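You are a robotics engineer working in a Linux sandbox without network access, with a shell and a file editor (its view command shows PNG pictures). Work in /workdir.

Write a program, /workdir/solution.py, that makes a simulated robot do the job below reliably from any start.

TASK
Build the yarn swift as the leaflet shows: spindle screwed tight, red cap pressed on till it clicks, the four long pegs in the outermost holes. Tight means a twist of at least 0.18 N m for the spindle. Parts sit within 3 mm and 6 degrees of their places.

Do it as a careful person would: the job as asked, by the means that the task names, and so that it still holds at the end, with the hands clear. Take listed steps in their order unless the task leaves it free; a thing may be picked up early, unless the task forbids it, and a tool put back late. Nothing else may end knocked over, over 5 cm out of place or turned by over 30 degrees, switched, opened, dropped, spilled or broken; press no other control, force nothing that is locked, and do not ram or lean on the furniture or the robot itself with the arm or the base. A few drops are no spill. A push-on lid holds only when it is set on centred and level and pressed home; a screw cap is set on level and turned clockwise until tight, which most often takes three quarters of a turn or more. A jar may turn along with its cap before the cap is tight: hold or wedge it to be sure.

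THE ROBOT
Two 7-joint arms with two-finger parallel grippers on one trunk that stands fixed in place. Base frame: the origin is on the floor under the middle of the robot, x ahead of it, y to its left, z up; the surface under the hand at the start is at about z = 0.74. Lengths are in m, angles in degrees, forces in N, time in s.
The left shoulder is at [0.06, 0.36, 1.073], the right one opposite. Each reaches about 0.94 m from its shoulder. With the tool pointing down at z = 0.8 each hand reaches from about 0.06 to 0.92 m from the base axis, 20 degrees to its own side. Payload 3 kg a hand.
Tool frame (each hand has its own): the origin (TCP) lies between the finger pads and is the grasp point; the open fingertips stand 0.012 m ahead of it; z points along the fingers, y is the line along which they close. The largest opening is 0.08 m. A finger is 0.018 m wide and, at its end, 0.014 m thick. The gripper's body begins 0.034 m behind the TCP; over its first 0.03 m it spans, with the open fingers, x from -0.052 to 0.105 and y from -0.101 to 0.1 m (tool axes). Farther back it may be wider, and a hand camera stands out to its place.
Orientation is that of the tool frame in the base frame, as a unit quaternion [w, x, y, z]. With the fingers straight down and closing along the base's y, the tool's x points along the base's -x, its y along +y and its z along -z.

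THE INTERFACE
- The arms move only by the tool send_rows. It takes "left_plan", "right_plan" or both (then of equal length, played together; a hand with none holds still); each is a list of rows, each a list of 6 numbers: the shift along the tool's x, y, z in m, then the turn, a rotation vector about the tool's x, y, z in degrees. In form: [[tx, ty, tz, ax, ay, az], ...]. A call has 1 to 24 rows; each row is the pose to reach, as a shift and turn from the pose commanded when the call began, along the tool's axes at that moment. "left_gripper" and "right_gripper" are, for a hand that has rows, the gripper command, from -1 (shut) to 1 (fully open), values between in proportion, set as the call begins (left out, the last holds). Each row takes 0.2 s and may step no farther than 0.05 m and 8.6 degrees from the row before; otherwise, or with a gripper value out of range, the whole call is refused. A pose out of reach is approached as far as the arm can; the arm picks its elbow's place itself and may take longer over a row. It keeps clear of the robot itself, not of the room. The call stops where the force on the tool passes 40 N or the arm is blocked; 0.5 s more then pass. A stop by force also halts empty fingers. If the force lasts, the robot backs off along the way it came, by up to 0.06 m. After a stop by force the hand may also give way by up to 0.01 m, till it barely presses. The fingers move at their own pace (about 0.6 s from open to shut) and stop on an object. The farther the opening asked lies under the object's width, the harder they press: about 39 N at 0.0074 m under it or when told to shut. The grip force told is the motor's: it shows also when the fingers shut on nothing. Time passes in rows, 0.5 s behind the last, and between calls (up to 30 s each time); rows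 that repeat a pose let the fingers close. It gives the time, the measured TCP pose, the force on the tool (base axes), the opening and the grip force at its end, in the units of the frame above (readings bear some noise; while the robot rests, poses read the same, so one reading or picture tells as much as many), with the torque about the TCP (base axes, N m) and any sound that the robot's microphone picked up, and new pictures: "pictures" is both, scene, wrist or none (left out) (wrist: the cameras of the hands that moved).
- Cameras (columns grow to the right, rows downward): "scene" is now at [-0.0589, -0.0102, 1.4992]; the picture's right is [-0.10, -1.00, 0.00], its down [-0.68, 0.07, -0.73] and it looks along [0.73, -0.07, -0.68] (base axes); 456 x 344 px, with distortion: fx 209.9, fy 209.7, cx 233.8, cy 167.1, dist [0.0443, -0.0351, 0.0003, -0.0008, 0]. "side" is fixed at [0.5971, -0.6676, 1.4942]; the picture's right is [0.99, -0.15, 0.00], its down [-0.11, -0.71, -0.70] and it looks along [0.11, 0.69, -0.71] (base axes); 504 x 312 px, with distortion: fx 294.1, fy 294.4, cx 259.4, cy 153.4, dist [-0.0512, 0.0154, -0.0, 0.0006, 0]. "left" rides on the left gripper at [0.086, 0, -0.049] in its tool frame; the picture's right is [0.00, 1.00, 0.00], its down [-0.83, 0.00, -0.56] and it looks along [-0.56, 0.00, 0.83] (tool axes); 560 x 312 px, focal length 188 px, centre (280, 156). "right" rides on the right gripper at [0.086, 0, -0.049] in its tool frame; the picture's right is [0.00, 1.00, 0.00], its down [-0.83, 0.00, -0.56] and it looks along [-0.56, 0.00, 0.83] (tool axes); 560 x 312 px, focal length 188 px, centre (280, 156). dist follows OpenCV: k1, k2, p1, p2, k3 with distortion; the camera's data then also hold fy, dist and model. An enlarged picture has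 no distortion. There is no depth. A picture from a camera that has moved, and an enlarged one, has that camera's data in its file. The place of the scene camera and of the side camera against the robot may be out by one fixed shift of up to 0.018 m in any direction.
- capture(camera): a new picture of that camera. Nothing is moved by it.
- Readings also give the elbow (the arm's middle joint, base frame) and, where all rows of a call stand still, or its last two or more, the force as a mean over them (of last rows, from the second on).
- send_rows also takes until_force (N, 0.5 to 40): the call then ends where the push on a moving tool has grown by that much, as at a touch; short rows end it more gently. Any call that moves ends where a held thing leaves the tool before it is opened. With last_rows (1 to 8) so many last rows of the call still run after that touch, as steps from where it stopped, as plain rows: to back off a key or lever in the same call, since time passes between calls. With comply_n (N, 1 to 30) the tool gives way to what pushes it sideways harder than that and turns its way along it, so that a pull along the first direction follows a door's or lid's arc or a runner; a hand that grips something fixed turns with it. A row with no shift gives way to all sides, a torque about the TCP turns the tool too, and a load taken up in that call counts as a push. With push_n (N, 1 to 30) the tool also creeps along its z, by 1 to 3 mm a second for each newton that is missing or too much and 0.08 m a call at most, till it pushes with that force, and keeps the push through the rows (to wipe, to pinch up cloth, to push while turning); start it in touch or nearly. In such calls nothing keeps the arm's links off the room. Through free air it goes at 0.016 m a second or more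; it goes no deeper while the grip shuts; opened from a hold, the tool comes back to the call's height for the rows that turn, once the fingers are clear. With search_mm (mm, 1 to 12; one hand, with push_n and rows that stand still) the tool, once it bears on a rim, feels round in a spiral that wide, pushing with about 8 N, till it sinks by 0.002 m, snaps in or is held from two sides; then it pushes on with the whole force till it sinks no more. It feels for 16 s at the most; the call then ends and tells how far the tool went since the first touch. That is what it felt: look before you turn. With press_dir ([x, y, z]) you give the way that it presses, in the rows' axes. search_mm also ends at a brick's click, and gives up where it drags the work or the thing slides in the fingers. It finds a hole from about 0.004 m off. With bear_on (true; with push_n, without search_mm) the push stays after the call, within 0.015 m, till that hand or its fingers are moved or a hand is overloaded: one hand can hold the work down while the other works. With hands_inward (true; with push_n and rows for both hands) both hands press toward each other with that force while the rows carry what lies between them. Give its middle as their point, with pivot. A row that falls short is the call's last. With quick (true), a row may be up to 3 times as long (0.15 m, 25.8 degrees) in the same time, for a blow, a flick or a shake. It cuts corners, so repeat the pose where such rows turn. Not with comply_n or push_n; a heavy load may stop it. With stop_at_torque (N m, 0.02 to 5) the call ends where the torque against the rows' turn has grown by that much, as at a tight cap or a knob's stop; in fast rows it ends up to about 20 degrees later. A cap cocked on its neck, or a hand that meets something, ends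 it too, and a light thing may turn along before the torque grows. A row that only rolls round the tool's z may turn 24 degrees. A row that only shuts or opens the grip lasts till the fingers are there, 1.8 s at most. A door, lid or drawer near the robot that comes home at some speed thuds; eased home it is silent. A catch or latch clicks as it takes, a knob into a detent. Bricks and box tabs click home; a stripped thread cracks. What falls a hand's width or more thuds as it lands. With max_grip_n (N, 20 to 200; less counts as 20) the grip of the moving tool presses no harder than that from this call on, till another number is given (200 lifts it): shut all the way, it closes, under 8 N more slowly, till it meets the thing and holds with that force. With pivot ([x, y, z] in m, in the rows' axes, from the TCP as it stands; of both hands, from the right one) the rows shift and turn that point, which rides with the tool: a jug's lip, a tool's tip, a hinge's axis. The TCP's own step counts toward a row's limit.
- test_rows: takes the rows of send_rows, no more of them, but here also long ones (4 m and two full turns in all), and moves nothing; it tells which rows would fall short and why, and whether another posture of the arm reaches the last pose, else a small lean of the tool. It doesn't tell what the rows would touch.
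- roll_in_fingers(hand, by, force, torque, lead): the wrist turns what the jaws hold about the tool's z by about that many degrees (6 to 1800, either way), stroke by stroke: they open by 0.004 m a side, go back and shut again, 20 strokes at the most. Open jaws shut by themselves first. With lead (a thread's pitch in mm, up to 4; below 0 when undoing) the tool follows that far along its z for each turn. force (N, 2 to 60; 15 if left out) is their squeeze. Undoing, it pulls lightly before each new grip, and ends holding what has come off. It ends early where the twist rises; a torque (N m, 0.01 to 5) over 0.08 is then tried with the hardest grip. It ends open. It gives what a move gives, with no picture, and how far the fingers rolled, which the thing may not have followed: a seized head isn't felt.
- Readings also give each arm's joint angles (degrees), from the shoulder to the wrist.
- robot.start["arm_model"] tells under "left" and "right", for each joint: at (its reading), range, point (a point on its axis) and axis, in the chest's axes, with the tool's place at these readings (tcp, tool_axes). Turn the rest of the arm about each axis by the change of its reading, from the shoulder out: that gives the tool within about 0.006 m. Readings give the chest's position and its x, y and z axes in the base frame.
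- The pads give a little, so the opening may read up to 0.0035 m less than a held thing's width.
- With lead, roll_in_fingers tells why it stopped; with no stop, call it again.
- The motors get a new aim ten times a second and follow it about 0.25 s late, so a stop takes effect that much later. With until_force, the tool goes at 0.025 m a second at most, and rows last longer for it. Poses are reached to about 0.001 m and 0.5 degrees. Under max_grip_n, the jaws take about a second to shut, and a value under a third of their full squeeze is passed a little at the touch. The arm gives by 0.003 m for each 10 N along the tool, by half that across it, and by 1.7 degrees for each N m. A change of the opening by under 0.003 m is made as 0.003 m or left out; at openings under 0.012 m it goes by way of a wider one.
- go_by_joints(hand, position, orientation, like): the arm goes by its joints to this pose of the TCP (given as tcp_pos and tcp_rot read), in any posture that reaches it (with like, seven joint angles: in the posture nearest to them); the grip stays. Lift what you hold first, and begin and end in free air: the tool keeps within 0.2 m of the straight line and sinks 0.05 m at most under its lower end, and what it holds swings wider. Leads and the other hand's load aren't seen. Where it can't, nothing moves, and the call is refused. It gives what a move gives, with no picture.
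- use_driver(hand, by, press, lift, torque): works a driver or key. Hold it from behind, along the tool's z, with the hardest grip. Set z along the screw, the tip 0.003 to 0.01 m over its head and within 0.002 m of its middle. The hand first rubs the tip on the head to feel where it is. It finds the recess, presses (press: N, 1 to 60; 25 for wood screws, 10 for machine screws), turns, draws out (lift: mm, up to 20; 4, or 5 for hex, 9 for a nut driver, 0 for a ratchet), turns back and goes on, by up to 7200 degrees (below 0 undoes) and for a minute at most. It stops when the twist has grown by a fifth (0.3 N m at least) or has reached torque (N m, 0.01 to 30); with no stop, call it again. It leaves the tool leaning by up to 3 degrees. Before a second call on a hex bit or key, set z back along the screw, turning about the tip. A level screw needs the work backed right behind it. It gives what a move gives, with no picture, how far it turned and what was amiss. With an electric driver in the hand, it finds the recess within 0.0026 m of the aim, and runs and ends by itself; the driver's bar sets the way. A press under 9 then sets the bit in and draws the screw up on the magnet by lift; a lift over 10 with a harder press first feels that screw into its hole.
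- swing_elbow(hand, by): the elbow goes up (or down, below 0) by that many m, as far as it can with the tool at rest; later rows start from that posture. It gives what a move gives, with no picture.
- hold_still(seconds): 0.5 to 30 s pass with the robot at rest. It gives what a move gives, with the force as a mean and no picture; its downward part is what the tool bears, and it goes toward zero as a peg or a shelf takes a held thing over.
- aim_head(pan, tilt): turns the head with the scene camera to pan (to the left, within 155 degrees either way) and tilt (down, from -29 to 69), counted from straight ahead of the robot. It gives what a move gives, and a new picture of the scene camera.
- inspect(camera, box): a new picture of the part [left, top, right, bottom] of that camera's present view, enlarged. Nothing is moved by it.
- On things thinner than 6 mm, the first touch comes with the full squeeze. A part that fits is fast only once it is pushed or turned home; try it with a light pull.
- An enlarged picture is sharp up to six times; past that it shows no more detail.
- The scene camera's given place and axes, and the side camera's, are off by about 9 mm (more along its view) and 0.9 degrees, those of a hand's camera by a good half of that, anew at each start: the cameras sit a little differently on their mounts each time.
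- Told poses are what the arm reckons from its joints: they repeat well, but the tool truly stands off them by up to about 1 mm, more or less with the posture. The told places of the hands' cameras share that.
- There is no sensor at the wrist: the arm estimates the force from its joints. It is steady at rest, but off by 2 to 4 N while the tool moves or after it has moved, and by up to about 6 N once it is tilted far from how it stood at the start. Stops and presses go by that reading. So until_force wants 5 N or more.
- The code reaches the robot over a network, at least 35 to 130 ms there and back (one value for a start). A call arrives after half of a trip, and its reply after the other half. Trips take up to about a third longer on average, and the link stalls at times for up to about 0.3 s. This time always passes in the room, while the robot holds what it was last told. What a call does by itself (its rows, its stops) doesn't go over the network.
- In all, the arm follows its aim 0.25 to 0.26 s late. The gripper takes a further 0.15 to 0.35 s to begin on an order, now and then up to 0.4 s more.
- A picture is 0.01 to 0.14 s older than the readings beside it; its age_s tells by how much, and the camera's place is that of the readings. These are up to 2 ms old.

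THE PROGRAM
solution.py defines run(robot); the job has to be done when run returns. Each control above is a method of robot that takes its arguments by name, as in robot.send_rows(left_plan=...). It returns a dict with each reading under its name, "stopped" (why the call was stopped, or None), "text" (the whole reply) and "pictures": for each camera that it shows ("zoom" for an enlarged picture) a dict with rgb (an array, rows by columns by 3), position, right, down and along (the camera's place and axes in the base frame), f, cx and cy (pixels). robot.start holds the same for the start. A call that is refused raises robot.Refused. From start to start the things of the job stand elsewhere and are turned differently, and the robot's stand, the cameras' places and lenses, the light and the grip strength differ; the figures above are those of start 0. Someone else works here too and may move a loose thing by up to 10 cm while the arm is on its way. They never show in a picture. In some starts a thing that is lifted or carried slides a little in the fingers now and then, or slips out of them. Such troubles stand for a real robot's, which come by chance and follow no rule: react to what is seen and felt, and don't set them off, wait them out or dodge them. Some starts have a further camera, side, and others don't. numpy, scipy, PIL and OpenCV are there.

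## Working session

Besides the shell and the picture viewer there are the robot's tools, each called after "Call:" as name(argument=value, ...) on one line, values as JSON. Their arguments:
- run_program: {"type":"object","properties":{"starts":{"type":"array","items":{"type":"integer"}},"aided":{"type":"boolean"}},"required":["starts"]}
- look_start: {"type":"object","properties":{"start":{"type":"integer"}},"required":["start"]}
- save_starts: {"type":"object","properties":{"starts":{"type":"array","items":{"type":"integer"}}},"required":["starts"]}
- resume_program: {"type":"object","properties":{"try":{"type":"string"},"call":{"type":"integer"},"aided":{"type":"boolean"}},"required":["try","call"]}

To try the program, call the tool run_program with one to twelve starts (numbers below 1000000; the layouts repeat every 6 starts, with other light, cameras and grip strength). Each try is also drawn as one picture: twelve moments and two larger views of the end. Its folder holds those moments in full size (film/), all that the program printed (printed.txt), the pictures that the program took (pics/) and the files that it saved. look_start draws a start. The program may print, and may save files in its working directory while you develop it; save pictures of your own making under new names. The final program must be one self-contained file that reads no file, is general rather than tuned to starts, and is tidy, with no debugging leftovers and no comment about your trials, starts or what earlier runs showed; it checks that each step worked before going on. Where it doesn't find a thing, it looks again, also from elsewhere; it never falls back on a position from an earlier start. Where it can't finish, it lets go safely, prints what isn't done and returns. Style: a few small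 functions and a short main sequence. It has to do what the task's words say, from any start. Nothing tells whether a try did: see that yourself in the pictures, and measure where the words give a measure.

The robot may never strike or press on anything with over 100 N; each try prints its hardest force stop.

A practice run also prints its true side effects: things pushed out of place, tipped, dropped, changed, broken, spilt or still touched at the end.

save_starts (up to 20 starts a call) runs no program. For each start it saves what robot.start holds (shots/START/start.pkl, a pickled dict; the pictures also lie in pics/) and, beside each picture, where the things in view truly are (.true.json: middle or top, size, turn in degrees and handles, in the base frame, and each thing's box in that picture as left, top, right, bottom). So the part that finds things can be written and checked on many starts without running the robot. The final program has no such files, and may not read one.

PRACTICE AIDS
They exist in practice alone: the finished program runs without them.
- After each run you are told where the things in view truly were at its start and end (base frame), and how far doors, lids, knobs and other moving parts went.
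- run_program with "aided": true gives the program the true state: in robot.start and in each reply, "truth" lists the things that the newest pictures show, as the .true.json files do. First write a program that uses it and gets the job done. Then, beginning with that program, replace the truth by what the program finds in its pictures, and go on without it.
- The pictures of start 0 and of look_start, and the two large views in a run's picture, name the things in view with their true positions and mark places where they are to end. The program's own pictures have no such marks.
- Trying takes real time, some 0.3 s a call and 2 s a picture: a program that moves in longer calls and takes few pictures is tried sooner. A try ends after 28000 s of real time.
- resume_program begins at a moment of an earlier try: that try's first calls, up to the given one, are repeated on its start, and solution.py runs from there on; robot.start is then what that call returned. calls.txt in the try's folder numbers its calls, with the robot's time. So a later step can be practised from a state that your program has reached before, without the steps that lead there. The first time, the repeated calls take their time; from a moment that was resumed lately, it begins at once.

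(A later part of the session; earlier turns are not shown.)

```bash
cd /workdir; cat dev/a_head.py dev/b_vision.py dev/c_kit.py
```

```text
from contextlib import suppress

import cv2
import numpy as np
from scipy.linalg import eigh
from scipy.ndimage import maximum_filter
from scipy.optimize import least_squares
from scipy.spatial.transform import Rotation

MM = 0.001
TABLE = 0.74
X, Y, Z = np.eye(3)
CAMERA = np.array([0.086, 0, -0.049])
CAMERA_AXES = np.array([[0, -0.8273, -0.5618], [1, 0, 0], [0, -0.5618, 0.8273]])


class Trouble(Exception):
    """A step did not work."""


class Lost(Trouble):
    """A thing is not where it was last seen."""

    def __init__(self, thing, how):
        super().__init__(f"the {thing.name} {how}")
        thing.whole.astray = True


# ---------------------------------------------------------------- geometry

def vec(*a):
    return np.array(a, float)


def norm(v):
    return float(np.linalg.norm(v))


def turn(rotvec):
    return Rotation.from_rotvec(rotvec, degrees=True).as_matrix()


def rotvec(R):
    return Rotation.from_matrix(R).as_rotvec(degrees=True)


def wrap(angle, period=360):
    return (angle + period / 2) % period - period / 2


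def heading(v):
    return float(np.degrees(np.arctan2(v[1], v[0])))


def towards(yaw):
    return turn(Z * yaw)[:, 0]


def tool(side, tilt=0):
    """Fingers down and the camera towards the heading `side`; tilt raises the camera."""
    return turn(Z * (side + 180)) @ turn(Y * (180 + tilt))


class Pose:
    def __init__(self, p, R=np.eye(3)):
        self.p, self.R = np.array(p, float), R

    def __mul__(self, other):
        return Pose(self.p + self.R @ other.p, self.R @ other.R)

    def __call__(self, points):
        return np.asarray(points, float) @ self.R.T + self.p

    def inverse(self):
        return Pose(-self.R.T @ self.p, self.R.T)

    def moved(self, shift, spin=(0, 0, 0)):
        return Pose(self.p + shift, turn(spin) @ self.R)

    def swung(self, spin, pivot):
        return Pose(pivot + turn(spin) @ (self.p - pivot), turn(spin) @ self.R)

    @property
    def yaw(self):
        return heading(self.R[:, 0])

    @property
    def lean(self):
        return float(np.degrees(np.arccos(np.clip(self.R[2, 2], -1, 1))))


def flat(x, y, z, yaw=0):
    return Pose((x, y, z), turn(Z * yaw))


# ---------------------------------------------------------------- outlines
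# An outline is a function of the eye's place. It gives points on the edges
# that can be seen from there, each with its edge's direction, in mm.

def line(a, b, spacing=3):
    a, b = vec(*a), vec(*b)
    n = max(3, round(norm(b - a) / spacing))
    points = a + (np.arange(n)[:, None] + 0.5) / n * (b - a)
    return np.c_[points, np.tile((b - a) / norm(b - a), (n, 1))]


def circle(r, z, x=0, facing=None):
    a = np.linspace(0, 2 * np.pi, round(18 + 2 * r), endpoint=False)
    c, s = np.cos(a), np.sin(a)
    edge = np.c_[x + r * c, r * s, z + 0 * a, -s, c, 0 * a]
    return edge if facing is None else edge[c * facing[0] + s * facing[1] > r]


def flanks(r, z0, z1, eye):
    """The two lines along which an upright cylinder meets its background."""
    d = norm(eye[:2])
    if d < 2 * r:
        return np.zeros((0, 6))
    ends = [r * towards(heading(eye) + s * np.degrees(np.arccos(r / d))) for s in (1, -1)]
    return np.vstack([line(e + z0 * Z, e + z1 * Z, 1.5) for e in ends])


def hidden(points, eye, low, high):
    """Which points lie behind a box."""
    ray = points - eye + 1e-12
    a, b = (low - eye) / ray, (high - eye) / ray
    enter, leave = np.minimum(a, b).max(-1), np.maximum(a, b).min(-1)
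    return (enter < leave) & (enter < 1) & (leave > 0)


def bar(length, width, height, holes=(), notch=0):
    """A bar along x that stands on z = 0; notch is 1 if its lap is cut from above, -1 from below."""
    l, w, n = length / 2, width / 2, width / 2 + 0.3

    def outline(eye):
        edges = [circle(r, height / 2 if notch > 0 and x == 0 else height, x) for x, r in holes]
        for s in (1, -1):
            edges.append(line((s * l, -w, height), (s * l, w, height), 2))
            if s * eye[0] > l:
                edges.append(line((s * l, -w, 0), (s * l, w, 0)))
            if notch > 0:
                edges.append(line((s * n, -w, height), (s * n, w, height), 2))
            for z, cut in [(height, notch > 0)] + [(0, notch < 0)] * int(s * eye[1] > w):
                edges += [line((t * n * cut, s * w, z), (t * l, s * w, z)) for t in (1, -1)]
                if cut:
                    edges.append(line((-n, s * w, height / 2), (n, s * w, height / 2)))
        edges = np.vstack(edges)
        corners = np.sort(vec((n + 0.3, 0.3 - w, 0.3), (l - 0.3, w - 0.3, height - 0.3)) * (np.sign(eye[0]), 1, 1), 0)
        return edges[~hidden(edges[:, :3], eye, *corners)]
    return outline


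def ring(r, height, bore=4.22):
    return lambda eye: np.vstack([circle(r, height), circle(bore, height), circle(r, 0, facing=eye)])


def turned(*profile):
    """A solid of revolution about z, given by (radius, height) from the bottom up."""
    r, z = np.array([(0, profile[0][1]), *profile, (0, profile[-1][1])], float).T
    slopes = np.arctan2(-np.diff(r), np.diff(z))

    def outline(eye):
        edges, away = [], max(norm(eye[:2]), 1e-6)
        for i in range(1, len(slopes)):
            rim = circle(r[i], z[i])
            outward = rim[:, :2] @ eye[:2] / r[i] - r[i]
            a, b = (np.cos(s) * outward + np.sin(s) * (eye[2] - z[i]) > 0 for s in slopes[i - 1:i + 1])
            edges.append(rim[(a != b) | (a & (abs(slopes[i] - slopes[i - 1]) > 0.9))])
            cosine = (r[i] - np.tan(slopes[i]) * (eye[2] - z[i])) / away
            for s in (1, -1) if abs(cosine) < 1 else ():
                out = towards(heading(eye) + s * np.degrees(np.arccos(cosine)))
                edges.append(line(out * r[i] + Z * z[i], out * r[i + 1] + Z * z[i + 1], 2))
        edges = np.vstack(edges)
        rays = edges[:, None, :3] + np.arange(1, 50)[:, None] / 50 * (eye - edges[:, None, :3]) * 100 / norm(eye)
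        inside = np.hypot(rays[..., 0], rays[..., 1]) < np.interp(rays[..., 2], z, r) - 0.2
        return edges[~inside.any(1)]
    return outline


def with_shaft(outline, z0, z1):
    """An outline with the spindle's shaft standing out of it."""
    return lambda eye: np.vstack([outline(eye), flanks(4, z0, z1 - 2.5, eye), circle(2.5, z1)])


def collar(eye):
    top = circle(14.55, 34)
    top = top[~hidden(top[:, :3], eye, vec(-3.7, -3.7, 34.1), vec(3.7, 3.7, 79))]
    return np.vstack([top, circle(14.8, 18, facing=eye)])


def spindle_outline(eye):
    if eye[2] > norm(eye) / 2:
        return with_shaft(collar, 34, 79.5)(eye)
    return turned((3, 0), (3.8, 1), (3.8, 18), (14.7, 18), (14.7, 34), (4, 34), (4, 78), (2.7, 79.5))(eye)


def fingers(opening):
    """The sharp edges of both fingertips, in the tool's frame."""
    ends = [((7.85, 12.5, 10.5), (7.85, 1, 10.5)), ((8.72, 9.46, 8), (8.85, 9.42, -5)),
            ((8.8, 14.35, 8), (8.8, 14.43, -5)), ((-8.97, 7.5, -5.36), (-8.97, 1, -5.28)),
            ((8, 8.05, -5.85), (-8, 8.03, -5.81)), ((9, 16.43, -7), (10, 22.9, -18.3)),
            ((-9, 8.2, -6.1), (-9.15, 9.65, -8.95))]
    one = np.vstack([line(a, b, 0.7) for a, b in ends]) + vec(0, opening / 2 / MM, 0, 0, 0, 0)
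    return lambda eye: np.vstack([one, one * vec(1, -1, 1, 1, -1, 1)])


# ---------------------------------------------------------------- pictures

class Picture:
    """A hand camera's picture, with the boxes (pose, low and high corner) that hide things in it."""

    def __init__(self, data, tcp, mount, screens=()):
        self.rgb = data["rgb"].astype(np.float32)
        self.f, self.centre = data["f"], vec(data["cx"], data["cy"]) - 0.5
        self.tcp, self.screens = tcp, list(screens)
        self.camera = tcp * mount
        self.blurred = {}

    def pixels(self, points):
        d = (points - self.camera.p) @ self.camera.R
        return d[..., :2] / np.maximum(d[..., 2:], MM) * self.f + self.centre

    def sample(self, pixels, blur=0.7):
        blur = round(blur, 1)
        if blur not in self.blurred:
            self.blurred[blur] = cv2.GaussianBlur(self.rgb, (0, 0), blur)
        pixels = pixels.astype(np.float32)
        return cv2.remap(self.blurred[blur], pixels[..., 0], pixels[..., 1], cv2.INTER_LINEAR,
                         borderMode=cv2.BORDER_REPLICATE)

    def shows(self, points):
        u = self.pixels(points)
        seen = np.all((u > 3) & (u < np.array(self.rgb.shape[1::-1]) - 4), axis=-1)
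        for pose, low, high in self.screens:
            seen &= ~hidden(pose.inverse()(points), pose.inverse()(self.camera.p), low, high)
        return seen

    def trace(self, outline, pose):
        """The outline's points in view (in the part's frame), their pixels and their normals."""
        edges = outline(pose.inverse()(self.camera.p) / MM)
        edges = edges[self.shows(pose(edges[:, :3] * MM))]
        points = edges[:, :3] * MM
        u = self.pixels(pose(points))
        t = self.pixels(pose(points + edges[:, 3:] * 0.1 * MM)) - u
        t /= np.linalg.norm(t, axis=1, keepdims=True) + 1e-12
        return points, u, np.c_[t[:, 1], -t[:, 0]]

    def edges(self, u, n, reach):
        """For each pixel, the likeliest edge along its normal, and whether there is one."""
        k = np.arange(-reach - 1.5, reach + 1.6, 0.5)
        across = u[:, None] + n[:, None] * k[:, None]
        along = np.c_[n[:, 1], -n[:, 0]][:, None]
        profile = sum(self.sample(across + along * o) for o in (-1, 0, 1)) / 3
        g, k = np.linalg.norm(profile[:, 4:] - profile[:, :-4], axis=2), k[3:-3]
        peaks = (g[:, 1:-1] >= g[:, 2:]) & (g[:, 1:-1] >= g[:, :-2]) & (g[:, 1:-1] > 7)
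        j = np.argmax(peaks * np.sqrt(g[:, 1:-1]) * np.exp(-0.5 * (k / reach) ** 2), axis=1)
        a, b, c = (g[np.arange(len(u)), j + i] for i in range(3))
        offset = k[j] + 0.25 * (a - c) / np.minimum(a - 2 * b + c, -1e-6)
        return u + n * offset[:, None], peaks.any(1)

    def per_mm(self, point):
        return self.f * MM / max((point - self.camera.p) @ self.camera.R[:, 2], 0.03)


def grid(half, step):
    n = int(np.ceil(half / step))
    return np.arange(-n, n + 1) * step


def scan(picture, outline, pose, half, swing=0, axes=(X, Y), pivot=None, count=1):
    """The poses, within half (mm) and swing (degrees) in the axes' plane, whose outlines lie on most edges."""
    points = pose(picture.trace(outline, pose)[0])
    if len(points) < 12:
        return [pose]
    pivot, scale = points.mean(0) if pivot is None else pivot, picture.per_mm(points.mean(0))
    step = max(0.5, half / 14, 1 / scale)
    span, arc = max(1.0, step * scale), np.degrees(step * MM / np.linalg.norm(points - pivot, axis=1).mean())
    shifts = np.dstack(np.meshgrid(grid(half, step), grid(half, step))) @ np.array(axes) * MM
    poses = [pose.swung(np.cross(*axes) * angle, pivot) for angle in grid(swing, arc)]
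    scores = np.zeros((len(poses), *shifts.shape[:2]))
    for score, swung in zip(scores, poses):
        points, _, n = picture.trace(outline, swung)
        if len(points) >= 12:
            u = picture.pixels(swung(points) + shifts.reshape(-1, 1, 3))
            g = picture.sample(u + n * span, span * 0.6) - picture.sample(u - n * span, span * 0.6)
            g = np.linalg.norm(g, axis=2)
            weights = (n @ np.linalg.inv(n.T @ n + len(n) / 20 * np.eye(2)) * n).sum(1)
            score.flat = (g / (g + 25)) @ weights
    peaks = sorted(zip(*np.nonzero(scores == maximum_filter(scores, 3))), key=lambda peak: -scores[peak])
    found = [poses[k].moved(shifts[i, j]) for k, i, j in peaks[:count]]
    if half > 15:
        return [scan(picture, outline, p, 2 * step, min(swing, 2 * arc), axes, pivot)[0] for p in found]
    return found


def match(picture, outline, pose, reach):
    """The outline's points in view, the edges found near them, their normals, and whether each was found."""
    points, u, n = picture.trace(outline, pose)
    found, ok = picture.edges(u, n, reach) if len(points) else (u, np.zeros(0, bool))
    return points, found, n, ok


def fit(picture, outline, pose, spread, prior=None):
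    """Lays the outline on the picture's edges; spread is how far (mm, degrees) the pose may be from the prior.
    Gives the pose and the share of the outline that lies on edges, in the direction where it is least."""
    prior, scale = prior or pose, picture.per_mm(pose.p)
    x = np.r_[(pose.p - prior.p) / MM, rotvec(pose.R @ prior.R.T)]

    def misfit(x):
        return ((picture.pixels(prior.moved(x[:3] * MM, x[3:])(points)) - found) * n).sum(1)

    def errors(x):
        e = misfit(x)[ok]
        return np.r_[np.sign(e) * np.sqrt(np.log1p((e * 4 / least) ** 2)), 2 * x / spread]

    for mm, least in ((1.2, 3), (0.6, 2), (0.3, 1.5), (0.3, 1.5)):
        points, found, n, ok = match(picture, outline, prior.moved(x[:3] * MM, x[3:]), max(least, mm * scale))
        x = least_squares(errors, x, method="lm", max_nfev=120).x
    hits = n[ok & (abs(misfit(x)) < max(1, 0.3 * scale))]
    DBG['old'] = len(hits) / max(30, len(n))  # DEBUG
    share = eigh(hits.T @ hits, n.T @ n + np.eye(2), eigvals_only=True)[0]
    return prior.moved(x[:3] * MM, x[3:]), share * min(1, len(n) / 30)


def best_fit(picture, outline, guesses, spread, prior=None):
    return max((fit(picture, outline, guess, vec(*spread), prior) for guess in guesses), key=lambda found: found[1])


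# ---------------------------------------------------------------- the table from above

CELL = 3 * MM
CELLS = np.stack(np.meshgrid(np.arange(0.42, 1.04, CELL), np.arange(-0.75, 0.75, CELL), indexing="ij"), -1)
# Each colour's log(red / green), log(green / blue) and log brightness, less those of the table.
COLOURS = [("table", (0, 0, 0)), ("table", (0.03, 0.03, -0.5)), ("white", (0.14, 0.07, 0.3)),
           ("pale", (0.24, 0.29, 0.15)), ("pale", (0.32, 0.42, 0.1)), ("dark", (0.45, 0.28, -0.47)),
           ("brass", (0.39, 0.77, -0.41)), ("red", (1.2, 0.13, -0.6)), ("blue", (-0.25, -0.48, -0.4))]


def top_view(pictures, z, colours):
    """For each cell at height z, the share of the pictures that show one of the colours there."""
    points = np.dstack([CELLS, np.full(CELLS.shape[:2], z)])
    votes, views = np.zeros((2,) + CELLS.shape[:2], np.float32)
    wanted = np.array([name in colours for name, _ in COLOURS])
    for picture in pictures:
        seen = picture.shows(points)
        r, g, b = np.log(picture.sample(picture.pixels(points), 0.5) + 5).transpose(2, 0, 1)
        tint = np.dstack([r - g, g - b, (r + g + b) / 3])
        tint -= np.median(tint[seen & (CELLS[..., 0] > 0.56)], axis=0)
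        gaps = [(((tint - c) * vec(1, 1, 0.4)) ** 2).sum(2) for _, c in COLOURS]
        votes += seen & wanted[np.argmin(gaps, axis=0)]
        views += seen
    return votes / np.maximum(views, 1)


def stencil(length, width, yaw, is_round):
    """A kernel that gives 1 on a patch of this shape with another colour all round it."""
    k = grid(length / 2 + 0.025, CELL)
    u, v = np.abs(np.tensordot(turn(-Z * yaw)[:2, :2], np.meshgrid(k, k, indexing="ij"), 1))
    out = np.hypot(u, v) - width / 2 if is_round else np.maximum(u - length / 2, v - width / 2)
    inside, band = out < 0, (out > 3 * MM) & (out < 12 * MM)
    return (inside / inside.sum() - band / band.sum()).astype(np.float32)


def patches(view, length, width, is_round, count=4):
    """The likeliest patches of a shape in a top view, as (score, x, y, yaw)."""
    yaws = [0] if is_round else np.arange(0, 180, np.clip(0.8 / length, 2, 10))
    scores = np.array([cv2.filter2D(view, -1, stencil(length, width, a, is_round)) for a in yaws])
    best, found = scores.max(0), []
    for _ in range(count):
        i, j = np.unravel_index(best.argmax(), best.shape)
        yaw = yaws[scores[:, i, j].argmax()]
        found.append((float(best[i, j]), *CELLS[i, j], yaw))
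        near = np.abs((CELLS - CELLS[i, j]) @ turn(Z * yaw)[:2, :2])
        best[(near[..., 0] < length * 0.7) & (near[..., 1] < width)] = -1
    return found


# ---------------------------------------------------------------- the kit

class Thing:
    """A part or a tray. Its origin is the middle of its underside; sizes are given in mm."""

    def __init__(self, name, size, colours, outline, tray=None, slot=None, blocks=None):
        self.name, self.colours, self.outline, self.tray = name, colours, outline, tray
        self.size = vec(*size) * MM
        self.is_round, self.is_slim = size[0] == size[1], size[2] > 4 * size[0]
        self.slot = None if slot is None else Pose(vec(*slot) * MM)
        self.blocks = np.array(blocks or [(size[0] / 2, size[1] / 2, 0, size[2])]) * MM
        self.hull = np.vstack([self.surface(*block) for block in self.blocks])
        self.play = 2 if self.is_slim and not blocks else 0.2
        self.whole = self
        self.pose = self.seat = None
        self.built = self.astray = False

    def surface(self, l, w, z0, z1):
        if self.is_round:
            rim = circle(l / MM, 0)[::3, :2] * MM
        else:
            rim = np.array([(x, y) for x in np.linspace(-l, l, int(l / 0.005)) for y in (-w, w)])
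        return np.array([(x, y, z) for x, y in rim for z in np.linspace(z0, z1, 2 + int((z1 - z0) / 0.025))])

    @property
    def middle(self):
        return self.pose(Z * self.size[2] / 2)

    def gaps(self, points):
        """For each block, how far the points lie beside it and over it."""
        x, y, z = self.pose.inverse()(points).T
        return [(np.hypot(x, y) - l if self.is_round else np.maximum(abs(x) - l, abs(y) - w), z - top)
                for l, w, _, top in self.blocks]

    def distance(self, points):
        """How far the points keep from the thing and from the space under it."""
        return min(np.maximum(beside, over + MM).min() for beside, over in self.gaps(points))

    def laid(self, point, yaw, lean=0):
        """Its pose when it rests on the table with its middle over the point."""
        R = turn(Z * yaw) @ turn(Y * lean)
        return Pose(point - vec(*R[:2, 2] * self.size[2] / 2, (self.hull @ R[2]).min()), R)

    def levelled(self, pose, point=None, spin=0):
        """The pose set level on the table: where it is, or at another point and turned."""
        point = vec(*pose(Z * self.size[2] / 2)[:2], TABLE) if point is None else point
        return self.laid(point, heading(pose.R[:, 1]) - 90 + spin, 90 * round(pose.lean / 90))

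    def rests(self, place):
        """The ways in which it may lie at a place on the table."""
        if not self.is_round or self.size[2] < self.size[0] / 2:
            return [place]
        if self.is_slim:
            return [place] + [self.laid(place.p, place.yaw + yaw, 90) for yaw in (0, 180)]
        return [place, self.laid(place.p, 0, 180)] + [self.laid(place.p, yaw, 90) for yaw in range(0, 360, 20)]

    def screens(self, margin):
        return [(self.pose, vec(-l, -w, z0) - margin, vec(l, w, z1) + margin) for l, w, z0, z1 in self.blocks]


PEG_HOLES = [(s * r, 4.75) for s in (1, -1) for r in (130, 170, 210)]
ANY = ("white", "pale", "dark", "brass", "red")


class Kit:
    def __init__(self):
        pale = ("pale",)
        self.board = Thing("parts board", (190, 130, 24), ANY, bar(190, 130, 24))
        self.holder = Thing("peg holder", (230, 50, 20), pale, bar(230, 50, 20))
        self.foot = Thing("swift foot", (240, 40, 20), pale, bar(240, 40, 20, [(0, 4.2), (0, 7)], 1))
        self.cross = Thing("cross foot", (240, 40, 20), pale, bar(240, 40, 20, [(0, 4.5)], -1))
        self.dark = Thing("dark arm", (460, 30, 16), ("dark",), bar(460, 30, 16, PEG_HOLES + [(0, 4.2)], 1))
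        self.pale = Thing("pale arm", (460, 30, 16), pale,
                          bar(460, 30, 16, PEG_HOLES + [(0, 4.2), (75, 3.4), (-75, 3.4)], -1))
        self.spindle = Thing("spindle", (8, 8, 80), ("white",), spindle_outline, self.board,
                             (-40, -35, 6), [(4, 4, 0, 80), (15, 15, 18, 34)])
        self.spacer = Thing("spacer ring", (36, 36, 10), ("dark",), ring(18, 10), self.board, (-55, 35, 32))
        self.bearing = Thing("bearing washer", (42, 42, 5), ("white",), ring(21, 5), self.board, (10, 35, 32))
        self.washer = Thing("top washer", (28, 28, 5), ("brass",), ring(14, 5), self.board, (65, 35, 32))
        self.cap = Thing("red cap", (26, 26, 24), ("red",), turned((12, 0), (12, 9.5), (12.9, 15), (11, 21), (5.5, 24)), self.board, (40, -35, 24))
        self.pegs = [Thing(f"skein peg {i + 1}", (14, 14, 104), pale, turned((3, 0), (4.5, 1.5), (4.5, 14), (7, 14), (6.95, 100.2), (4, 104.4)), self.holder, (x, 0, 6.3))
                     for i, x in enumerate((-45, 0, 45, 90))]
        self.blue = Thing("yarn end peg", (13, 13, 54), ("blue",), turned((2, 0), (3, 1), (3, 14), (6.5, 14), (6.5, 50.6), (3.7, 54.2)), self.holder, (-90, 0, 6.3))
        self.rotor = [self.dark, self.pale, *self.pegs, self.blue]
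        self.things = [self.board, self.holder, self.foot, self.cross, self.dark, self.pale, self.spindle,
                       self.spacer, self.bearing, self.washer, self.cap, *self.pegs, self.blue]
```

```bash
cd /workdir; cat dev/d_hand.py; cat dev/g_main.py; cat dev/dbg.py
```

```text
# ---------------------------------------------------------------- hands

def shell(x0, x1, w, z0, z1):
    """Points on the face and the sides of a box."""
    xs, ys = np.linspace(x0, x1, 5), np.linspace(-w, w, 2 + w // 5)
    return [(x, y, z) for z in np.linspace(z0, z1, 3) for x in xs for y in ys if z == z0 or x in (x0, x1) or abs(y) == w]


BODY = np.array(shell(-24, 24, 103, -33, -110) + shell(-55, -24, 21, -43, -88) + shell(73, 117, 21, -46, -92))


def gripper_hull(opening):
    """Points on the fingers and on the gripper's body, in the tool's frame."""
    w = opening / 2 / MM
    tips = [(x, w + y, z) for x, z in ((-9, -5), (9, -5), (-9, 9), (9, 9), (-6, 12), (6, 12), (0, 12))
            for y in (0, 7, 14.5)]
    shanks = [(x, w + y, z) for x in (-10, 10) for y, z in ((16, -7), (23, -18), (32, -30))]
    half = np.array(tips + shanks)
    return np.vstack([half, half * (1, -1, 1), BODY]) * MM


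class Hand:
    def __init__(self, robot, name, reading, sounds):
        self.robot, self.name, self.reading, self.sounds = robot, name, reading, sounds
        self.sign = 1 if name == "left" else -1
        self.shoulder = vec(0.06, 0.36 * self.sign, 1.073)
        self.mount, self.calibrated = Pose(CAMERA, CAMERA_AXES), False
        self.load = self.grasp = self.origin = None

    def call(self, control, **arguments):
        reply = getattr(self.robot, control)(**arguments)
        self.reading.update(reply)
        self.sounds += [line for line in reply["text"].splitlines() if line.startswith("heard")]
        if self.load:
            self.load.pose = self.pose * self.grasp
            if "left the tool" in (reply.get("stopped") or ""):
                part, self.load = self.load, None
                raise Lost(part, "slipped out of the fingers")
        return reply

    @property
    def pose(self):
        w, x, y, z = self.reading[self.name + "_tcp_rot"]
        return Pose(self.reading[self.name + "_tcp_pos"], Rotation.from_quat([x, y, z, w]).as_matrix())

    @property
    def force(self):
        return vec(*self.reading[self.name + "_wrist_force"])

    @property
    def opening(self):
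        return self.reading[self.name + "_opening"]

    def mid_side(self, pose):
        """The camera's heading with the wrist in the middle of its range."""
        return heading(pose((0, 0, -0.2)) - self.shoulder) + 135 * self.sign

    def side(self, pose):
        """The camera's heading, counted so that the wrist turns through its own range."""
        middle = self.mid_side(pose)
        return middle + wrap(heading(pose.R[:, 1]) + 90 - middle)

    def reaches(self, pose):
        arm = (pose((0, 0, -0.207)) - self.shoulder) @ pose.R
        return (np.hypot(arm[2], norm(arm[:2]) - 0.088) < 0.708 and norm(arm[:2]) > 0.34
                and abs(self.side(pose) - self.mid_side(pose)) < 156)

    def path(self, start, goal, step=0.04, spin=7.5):
        a, b = self.side(start), self.side(goal)
        first = turn(-Z * a) @ start.R
        rest = rotvec(turn(-Z * b) @ goal.R @ first.T)
        n = int(max(norm(goal.p - start.p) / step, (abs(b - a) + norm(rest)) / spin)) + 1
        return [Pose(start.p + f * (goal.p - start.p), turn(Z * (a + f * (b - a))) @ turn(f * rest) @ first)
                for f in np.arange(1, n + 1) / n]

    def follow(self, poses, width=None, **options):
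        if width is not None:
            options[self.name + "_gripper"] = float(np.clip(width / 0.04 - 1, -1, 1))
        for chunk in np.array_split(poses, (len(poses) - 1) // 24 + 1):
            steps = [self.pose.inverse() * pose for pose in chunk]
            options[self.name + "_plan"] = [np.r_[s.p, rotvec(s.R)].tolist() for s in steps]
            reply = self.call("send_rows", **options)
            short = self.pose.inverse() * chunk[-1]
            if "out of reach" in reply["text"] and (norm(short.p) > 2 * MM or norm(rotvec(short.R)) > 1.5):
                reply["stopped"] = reply["stopped"] or "out of reach"
            if reply["stopped"]:
                break
        return reply

    def move(self, *goals, step=0.04, spin=7.5, **options):
        poses = [self.pose]
        for goal in goals:
            poses += self.path(poses[-1], goal, step, spin) + [goal]
        reply = self.follow(poses[1:], **options)
        if "left the tool" in (reply["stopped"] or ""):
            return self.move(goals[-1], step=step, spin=spin, **options)
        return reply

    def approach(self, goal, within=3 * MM, step=0.005):
        """Goes gently down to a goal that should be free; gives whether it got there and met nothing."""
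        free = self.force[2]
        for _ in range(4):
            self.move(goal, step=step, spin=step * 750, until_force=10)
            meets, short = self.force[2] - free > 7, norm(self.pose.p - goal.p)
            if meets or short < within:
                break
        return not meets and short < 3 * MM

    def rise(self, height, **options):
        return self.move(self.pose.moved(Z * height), **options)

    def jaws(self, width):
        return self.follow([self.pose] * 5, width)

    def relax(self):
        """Gives way until the tool no longer pushes."""
        for _ in range(5):
            if norm(self.force) < 3.5:
                break
            self.move(self.pose.moved(self.force * vec(0.2, 0.2, 0.35) * MM))

    def feel_load(self):
        if not -4 * MM < self.opening - self.load.size[1] < 2 * MM:
            part, self.load = self.load, None
            self.jaws(self.opening + 0.012)
            raise Lost(part, "is not in the fingers")

    def carry(self, *goals, **options):
        """Moves so that the load comes to the goals."""
        return self.move(*(goal * self.grasp.inverse() for goal in goals), **options)

    def ease(self, seat, edges, stop=0):
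        """Feels the load down to `stop` over its seat, in small steps past the edges at these heights;
        where it bears, it tries again a little to the side. Gives whether it got there."""
        self.carry(seat.moved(Z * (edges[0] + 2.5 * MM)), step=2 * MM, until_force=8)
        free, tries = self.force[2], 0
        log = []  # DEBUG
        for _ in range(80):
            height, bears = self.load.pose.p[2] - seat.p[2], self.force[2] - free > 4.5 + 0.3 * tries
            log.append("%.1f:%.0f%s" % (height / MM, self.force[2] - free, "*" * int(bears)))  # DEBUG
            tries += bears
            if height < stop + (3 if bears else 0.8) * MM or tries > 12:
                break
            step = 1.5 if bears else -0.8 if any(abs(height - edge) < 3 * MM for edge in edges) else -2
            aside = 0.3 * np.sqrt(tries)
            shift = Z * max(stop, height + step * MM) + towards(137 * tries) * aside * MM
            self.carry(seat.moved(shift, Z * aside * (-1) ** tries))
        print("   eased", tries, *log)  # DEBUG
        return height < stop + 3 * MM

    def straighten(self):
        """Brings the elbow back over the shoulder where it has wandered; the hand has to be in free air."""
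        joints = vec(*self.reading[self.name + "_joint angles"])
        if abs(joints[2]) > 25:
            with suppress(self.robot.Refused):
                self.call("go_by_joints", hand=self.name, position=self.reading[self.name + "_tcp_pos"],
                          orientation=self.reading[self.name + "_tcp_rot"], like=list(joints * (0, 0, 0, 1, 0, 1, 1)))

    def press(self, force, spin=0, rows=3, **options):
        """Pushes straight down, and turns clockwise about the vertical meanwhile."""
        poses = [self.pose.moved(0, -Z * spin * (k + 1) / rows) for k in range(rows)]
        return self.follow(poses, push_n=force, press_dir=(-self.pose.R[2]).tolist(), **options)

    def slide(self, goal, force):
        """Moves slowly while it keeps pushing down."""
        return self.move(goal, step=2.5 * MM, spin=3, push_n=force, press_dir=(-self.pose.R[2]).tolist())

    def screens(self):
        """The fingers and the gripper's body, as boxes."""
        w = self.opening / 2
        boxes = [((-0.01, w - 0.5 * MM, -0.008), (0.01, w + 0.016, 0.0125)),
                 ((-0.012, w + 0.006, -0.02), (0.012, w + 0.026, -0.005)),
                 ((-0.016, w + 0.006, -0.06), (0.016, w + 0.05, -0.018)),
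                 ((-0.024, 0, -0.11), (0.024, 0.103, -0.032))]
        return [(self.pose * Pose((0, 0, 0), np.diag([1, s, 1])), vec(*low), vec(*high))
                for low, high in boxes for s in (1, -1)]

    def picture(self, points=None, margin=0.01):
        """A new picture, enlarged so that it holds the points with a margin."""
        box = np.array([0, 0, 560, 312])
        if points is not None:
            d = (self.pose * self.mount).inverse()(np.reshape(points, (-1, 3)))
            d[:, 2] = np.maximum(d[:, 2], 0.03)
            u, pad = d[:, :2] / d[:, 2:] * 188 + (280, 156), margin * 188 / d[:, 2:]
            low, high = np.maximum((u - pad).min(0), 0), np.minimum((u + pad).max(0), (560, 312))
            half = np.clip(((high - low) / (560, 312)).max(), 0.2, 1) * vec(280, 156)
            middle = np.clip((low + high) / 2, half, (560, 312) - half)
            box = np.r_[middle - half, middle + half].round().astype(int)
        if box[2] - box[0] > 500:
            data = self.call("capture", camera=self.name)["pictures"][self.name]
        else:
            data = self.call("inspect", camera=self.name, box=box.tolist())["pictures"]["zoom"]
        return Picture(data, self.pose, self.mount, self.screens())

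    def calibrate(self):
        """Finds how the camera sits on the gripper from where it sees the open fingers."""
        outline = fingers(self.opening)
        tcp, ray = self.pose, self.pose.R @ CAMERA / norm(CAMERA)
        for margin, half in ((0.025, 18), (0.006, 2)):
            picture = self.picture(tcp(outline(None)[:, :3] * MM), margin)
            picture.screens = []
            axes = (tcp.R[:, 1], np.cross(tcp.R[:, 1], ray))
            guesses = [scan(picture, outline, tcp.moved(ray * d * MM), half, 0, axes)[0] for d in grid(half - 2, 2)]
            seen, quality = best_fit(picture, outline, guesses, (30, 30, 30, 1, 1, 1), tcp)
            print("   calibrate %.2f" % quality)  # DEBUG
            if quality < 0.55:
                raise Trouble(f"the {self.name} camera does not see its fingers")
            self.mount = seen.inverse() * picture.camera
        self.calibrated = True


# ---------------------------------------------------------------- the job

def plan(b):
    """The steps in the leaflet's order: name, function, arguments."""
    return [("clear the pale arm away", park, b.pale), ("clear the dark arm away", park, b.dark),
            ("swift foot", set_foot), ("cross foot", cross_feet, b.cross),
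            ("spindle set in", set_spindle, b.spindle), ("spindle tight", screw_spindle),
            ("spacer ring", stack_ring, b.spacer, b.spindle, 36),
            ("bearing washer", stack_ring, b.bearing, b.spacer, 46),
            ("dark arm", stack_arm, b.dark, b.bearing, b.foot, 45),
            ("pale arm", stack_arm, b.pale, b.dark, b.dark, 90),
            ("top washer", stack_ring, b.washer, b.pale, 67), ("red cap", press_cap),
            ("skein pegs", set_skein_pegs),
            ("yarn end peg", set_peg, b.blue, [(b.pale, 75), (b.pale, -75)]),
            ("red cap still on", press_cap), ("arms between the feet", set_arms)]


def recover(bench, regrip):
    """Looks over the table, then closely at the swift and at all that went astray."""
    bench.helper = None
    for hand in bench.hands if regrip else ():
        bench.put_back(hand)
    bench.survey()
    swift = [thing for thing in (bench.dark, bench.cross, bench.foot) if thing.built][:1]
    for thing in swift + [thing for thing in bench.things if thing.astray and thing not in swift]:
        bench.find(thing)
        thing.astray = False


def attempt(bench, name, step, *arguments, tries=8):
    """Does a step; after a mishap it looks how things stand and starts the step anew. Gives whether it worked."""
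    for number in range(tries):
        try:
            if number or not bench.surveys:
                recover(bench, regrip=number % 2 == 0)
            if not (arguments and bench.seated(arguments[0])):
                step(bench, *arguments)
            return True
        except (Trouble, bench.hands[0].robot.Refused) as trouble:
            print(f"{name}: {trouble}")
            checkpoint(bench, "%s%d" % ("trouble", DBG['calls']))  # DEBUG
    return False


def run(robot):
    bench = Bench(robot)
    steps = plan(bench)
    while steps and attempt(bench, *steps[0]):
        steps.pop(0)
    bench.helper = None
    for hand in bench.hands:
        with suppress(Trouble, robot.Refused):
            bench.put_back(hand)
        with suppress(Trouble, robot.Refused):
            bench.retire(hand)
    print("Not done: " + ", ".join(step[0] for step in steps) if steps else "The swift is built.")


np.set_printoptions(precision=4, suppress=True, linewidth=170)
import os, pickle
DBG = dict(n=0, robot=None, t=0)
def draw(pic, outline, pose, scale=2, col=(0,255,0), im=None):
    if im is None: im=cv2.resize(np.ascontiguousarray(pic.rgb[:,:,::-1]).astype(np.uint8),None,fx=scale,fy=scale,interpolation=cv2.INTER_CUBIC)
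    for u in pic.trace(outline,pose)[1]:
        cv2.circle(im,tuple(np.round(((u+.5)*scale-.5)*8).astype(int).tolist()),int(4*scale)+2,col,-1,cv2.LINE_AA,3)
    return im
def show(P): return '(%.4f %.4f %.4f yaw %.2f lean %.2f)'%(*P.p,P.yaw,P.lean)
TRUE={'dark arm':'dark swift arm','pale arm':'pale swift arm','red cap':'spindle cap'}
def true_of(name,p):
    name=name.replace('held ',''); name=TRUE.get(name,name)
    if name.startswith('skein'): name='skein peg'
    c=[t for t in DBG.get('truth',[]) if t['name']==name]
    if not c: return ''
    t=min(c,key=lambda t:norm(vec(*t['centre'])-p))
    return 'true %s bot %.3f yaw %s tilt %s'%(t['centre'][:2],t['foot_top_z'][0],t['yaw'],t['tilt'])
def log_fit(pic, outline, pose, q, name, *more, prior=None):
    DBG['n']+=1
    print('  fit %d %s q=%.2f %s %s'%(DBG['n'],name,q,show(pose),true_of(name,pose.p)),*more)
    im=draw(pic,outline,pose,1); cv2.putText(im,"%s %.2f"%(name,q),(63,13),0,0.45,(0,255,255),1)
    cv2.imwrite('fit%03d.jpg'%DBG['n'],im)
    if q<0.7 or more or DBG.get('keep'): keep(pic,'fit%03d'%DBG['n'],prior or pose)
def keep(pic,name,pose):
    P=lambda p:(p.p,p.R)
    pickle.dump(dict(png=cv2.imencode('.png',pic.rgb.astype(np.uint8))[1],f=pic.f,c=pic.centre+.5,tcp=P(pic.tcp),mount=P(pic.tcp.inverse()*pic.camera),screens=[(P(a),b,c) for a,b,c in pic.screens],pose=P(pose),truth=DBG.get('truth')),open(name+'.pkl','wb'))
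def unkeep(f):
    d=pickle.load(open(f,'rb'))
    return Picture(dict(rgb=cv2.imdecode(d['png'],1),f=d['f'],cx=d['c'][0],cy=d['c'][1]),Pose(*d['tcp']),Pose(*d['mount']),[(Pose(*a),b,c) for a,b,c in d['screens']]),Pose(*d['pose']),d['truth']
_call=Hand.call
STD=('time','left_','right_','chest','head pan','stops so far')
def _logged(self,control,**a):
    r=_call(self,control,**a)
    if 'truth' in r and r.get('pictures'):
        T=r['truth']; DBG['truth']=T['things'] if isinstance(T,dict) else T
    DBG['calls']=DBG.get('calls',0)+1
    if control not in ('inspect','capture','test_rows'):
        open('joints.txt','a').write('%d %s %s %s %.0f\n'%(DBG['calls'],self.name[0],self.reading[self.name+'_joint angles'],self.pose.p,self.side(self.pose)))
        extra=[l for l in r['text'].split('\n') if not l.startswith(STD) and 'joints allow' not in l]
        opts={k:v for k,v in a.items() if not k.endswith('_plan') and not k.endswith('_gripper')}
        extra=[l.replace('the force on the tool changed by as much as was asked','touch').split('; the commanded')[0] for l in extra]; opts.pop('press_dir',0)
        key=str(extra)[:30]; same=key==DBG.get('last') and 'reach' in key; DBG['last']=key if extra else DBG.get('last')
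        if (extra and not same) or DBG.get('v'): st(self,'%s %s'%(opts,extra))
    return r
Hand.call=_logged
def st(h,tag=''):
    print('   #%d t=%.0f %s p=%s F=%s T=%s op=%.4f %s'%(DBG['calls'],h.reading['time'],h.name[0],h.pose.p,h.force,h.reading[h.name+'_ft_torque'],h.opening,tag))
import base64
def checkpoint(b,tag):
    P=lambda p: None if p is None else (p.p,p.R)
    S=dict(calls=DBG['calls'],edge=b.edge,surveys=b.surveys,sounds=b.sounds,
        things=[(P(t.pose),t.tray is not None,t.built) for t in b.things],more=[(P(t.seat),t.astray) for t in b.things],
        origins=[P(h.origin) for h in b.hands],
        hands=[(P(h.mount),P(h.grasp),b.things.index(h.load) if h.load else None) for h in b.hands])
    pickle.dump(S,open('ck_%s.pkl'%tag,'wb')); print('CHECKPOINT',tag,DBG['calls'])
def restore(b):
    S=pickle.loads(base64.b64decode(CK)); P=lambda p: None if p is None else Pose(*p)
    DBG['calls']=S['calls']; b.edge,b.surveys=S['edge'],S['surveys']; b.sounds+=S.get('sounds',[])
    for t,(p,tray,built) in zip(b.things,S['things']):
        t.pose,t.built=P(p),built
        if not tray: t.tray=None
    for t,(p,a) in zip(b.things,S.get('more',[])): t.seat,t.astray=P(p),a
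    for h,(m,g,l) in zip(b.hands,S['hands']):
        h.mount,h.grasp,h.load=P(m),P(g),None if l is None else b.things[l]; h.calibrated=True
    for h,o in zip(b.hands,S.get('origins',[])): h.origin=P(o)
```

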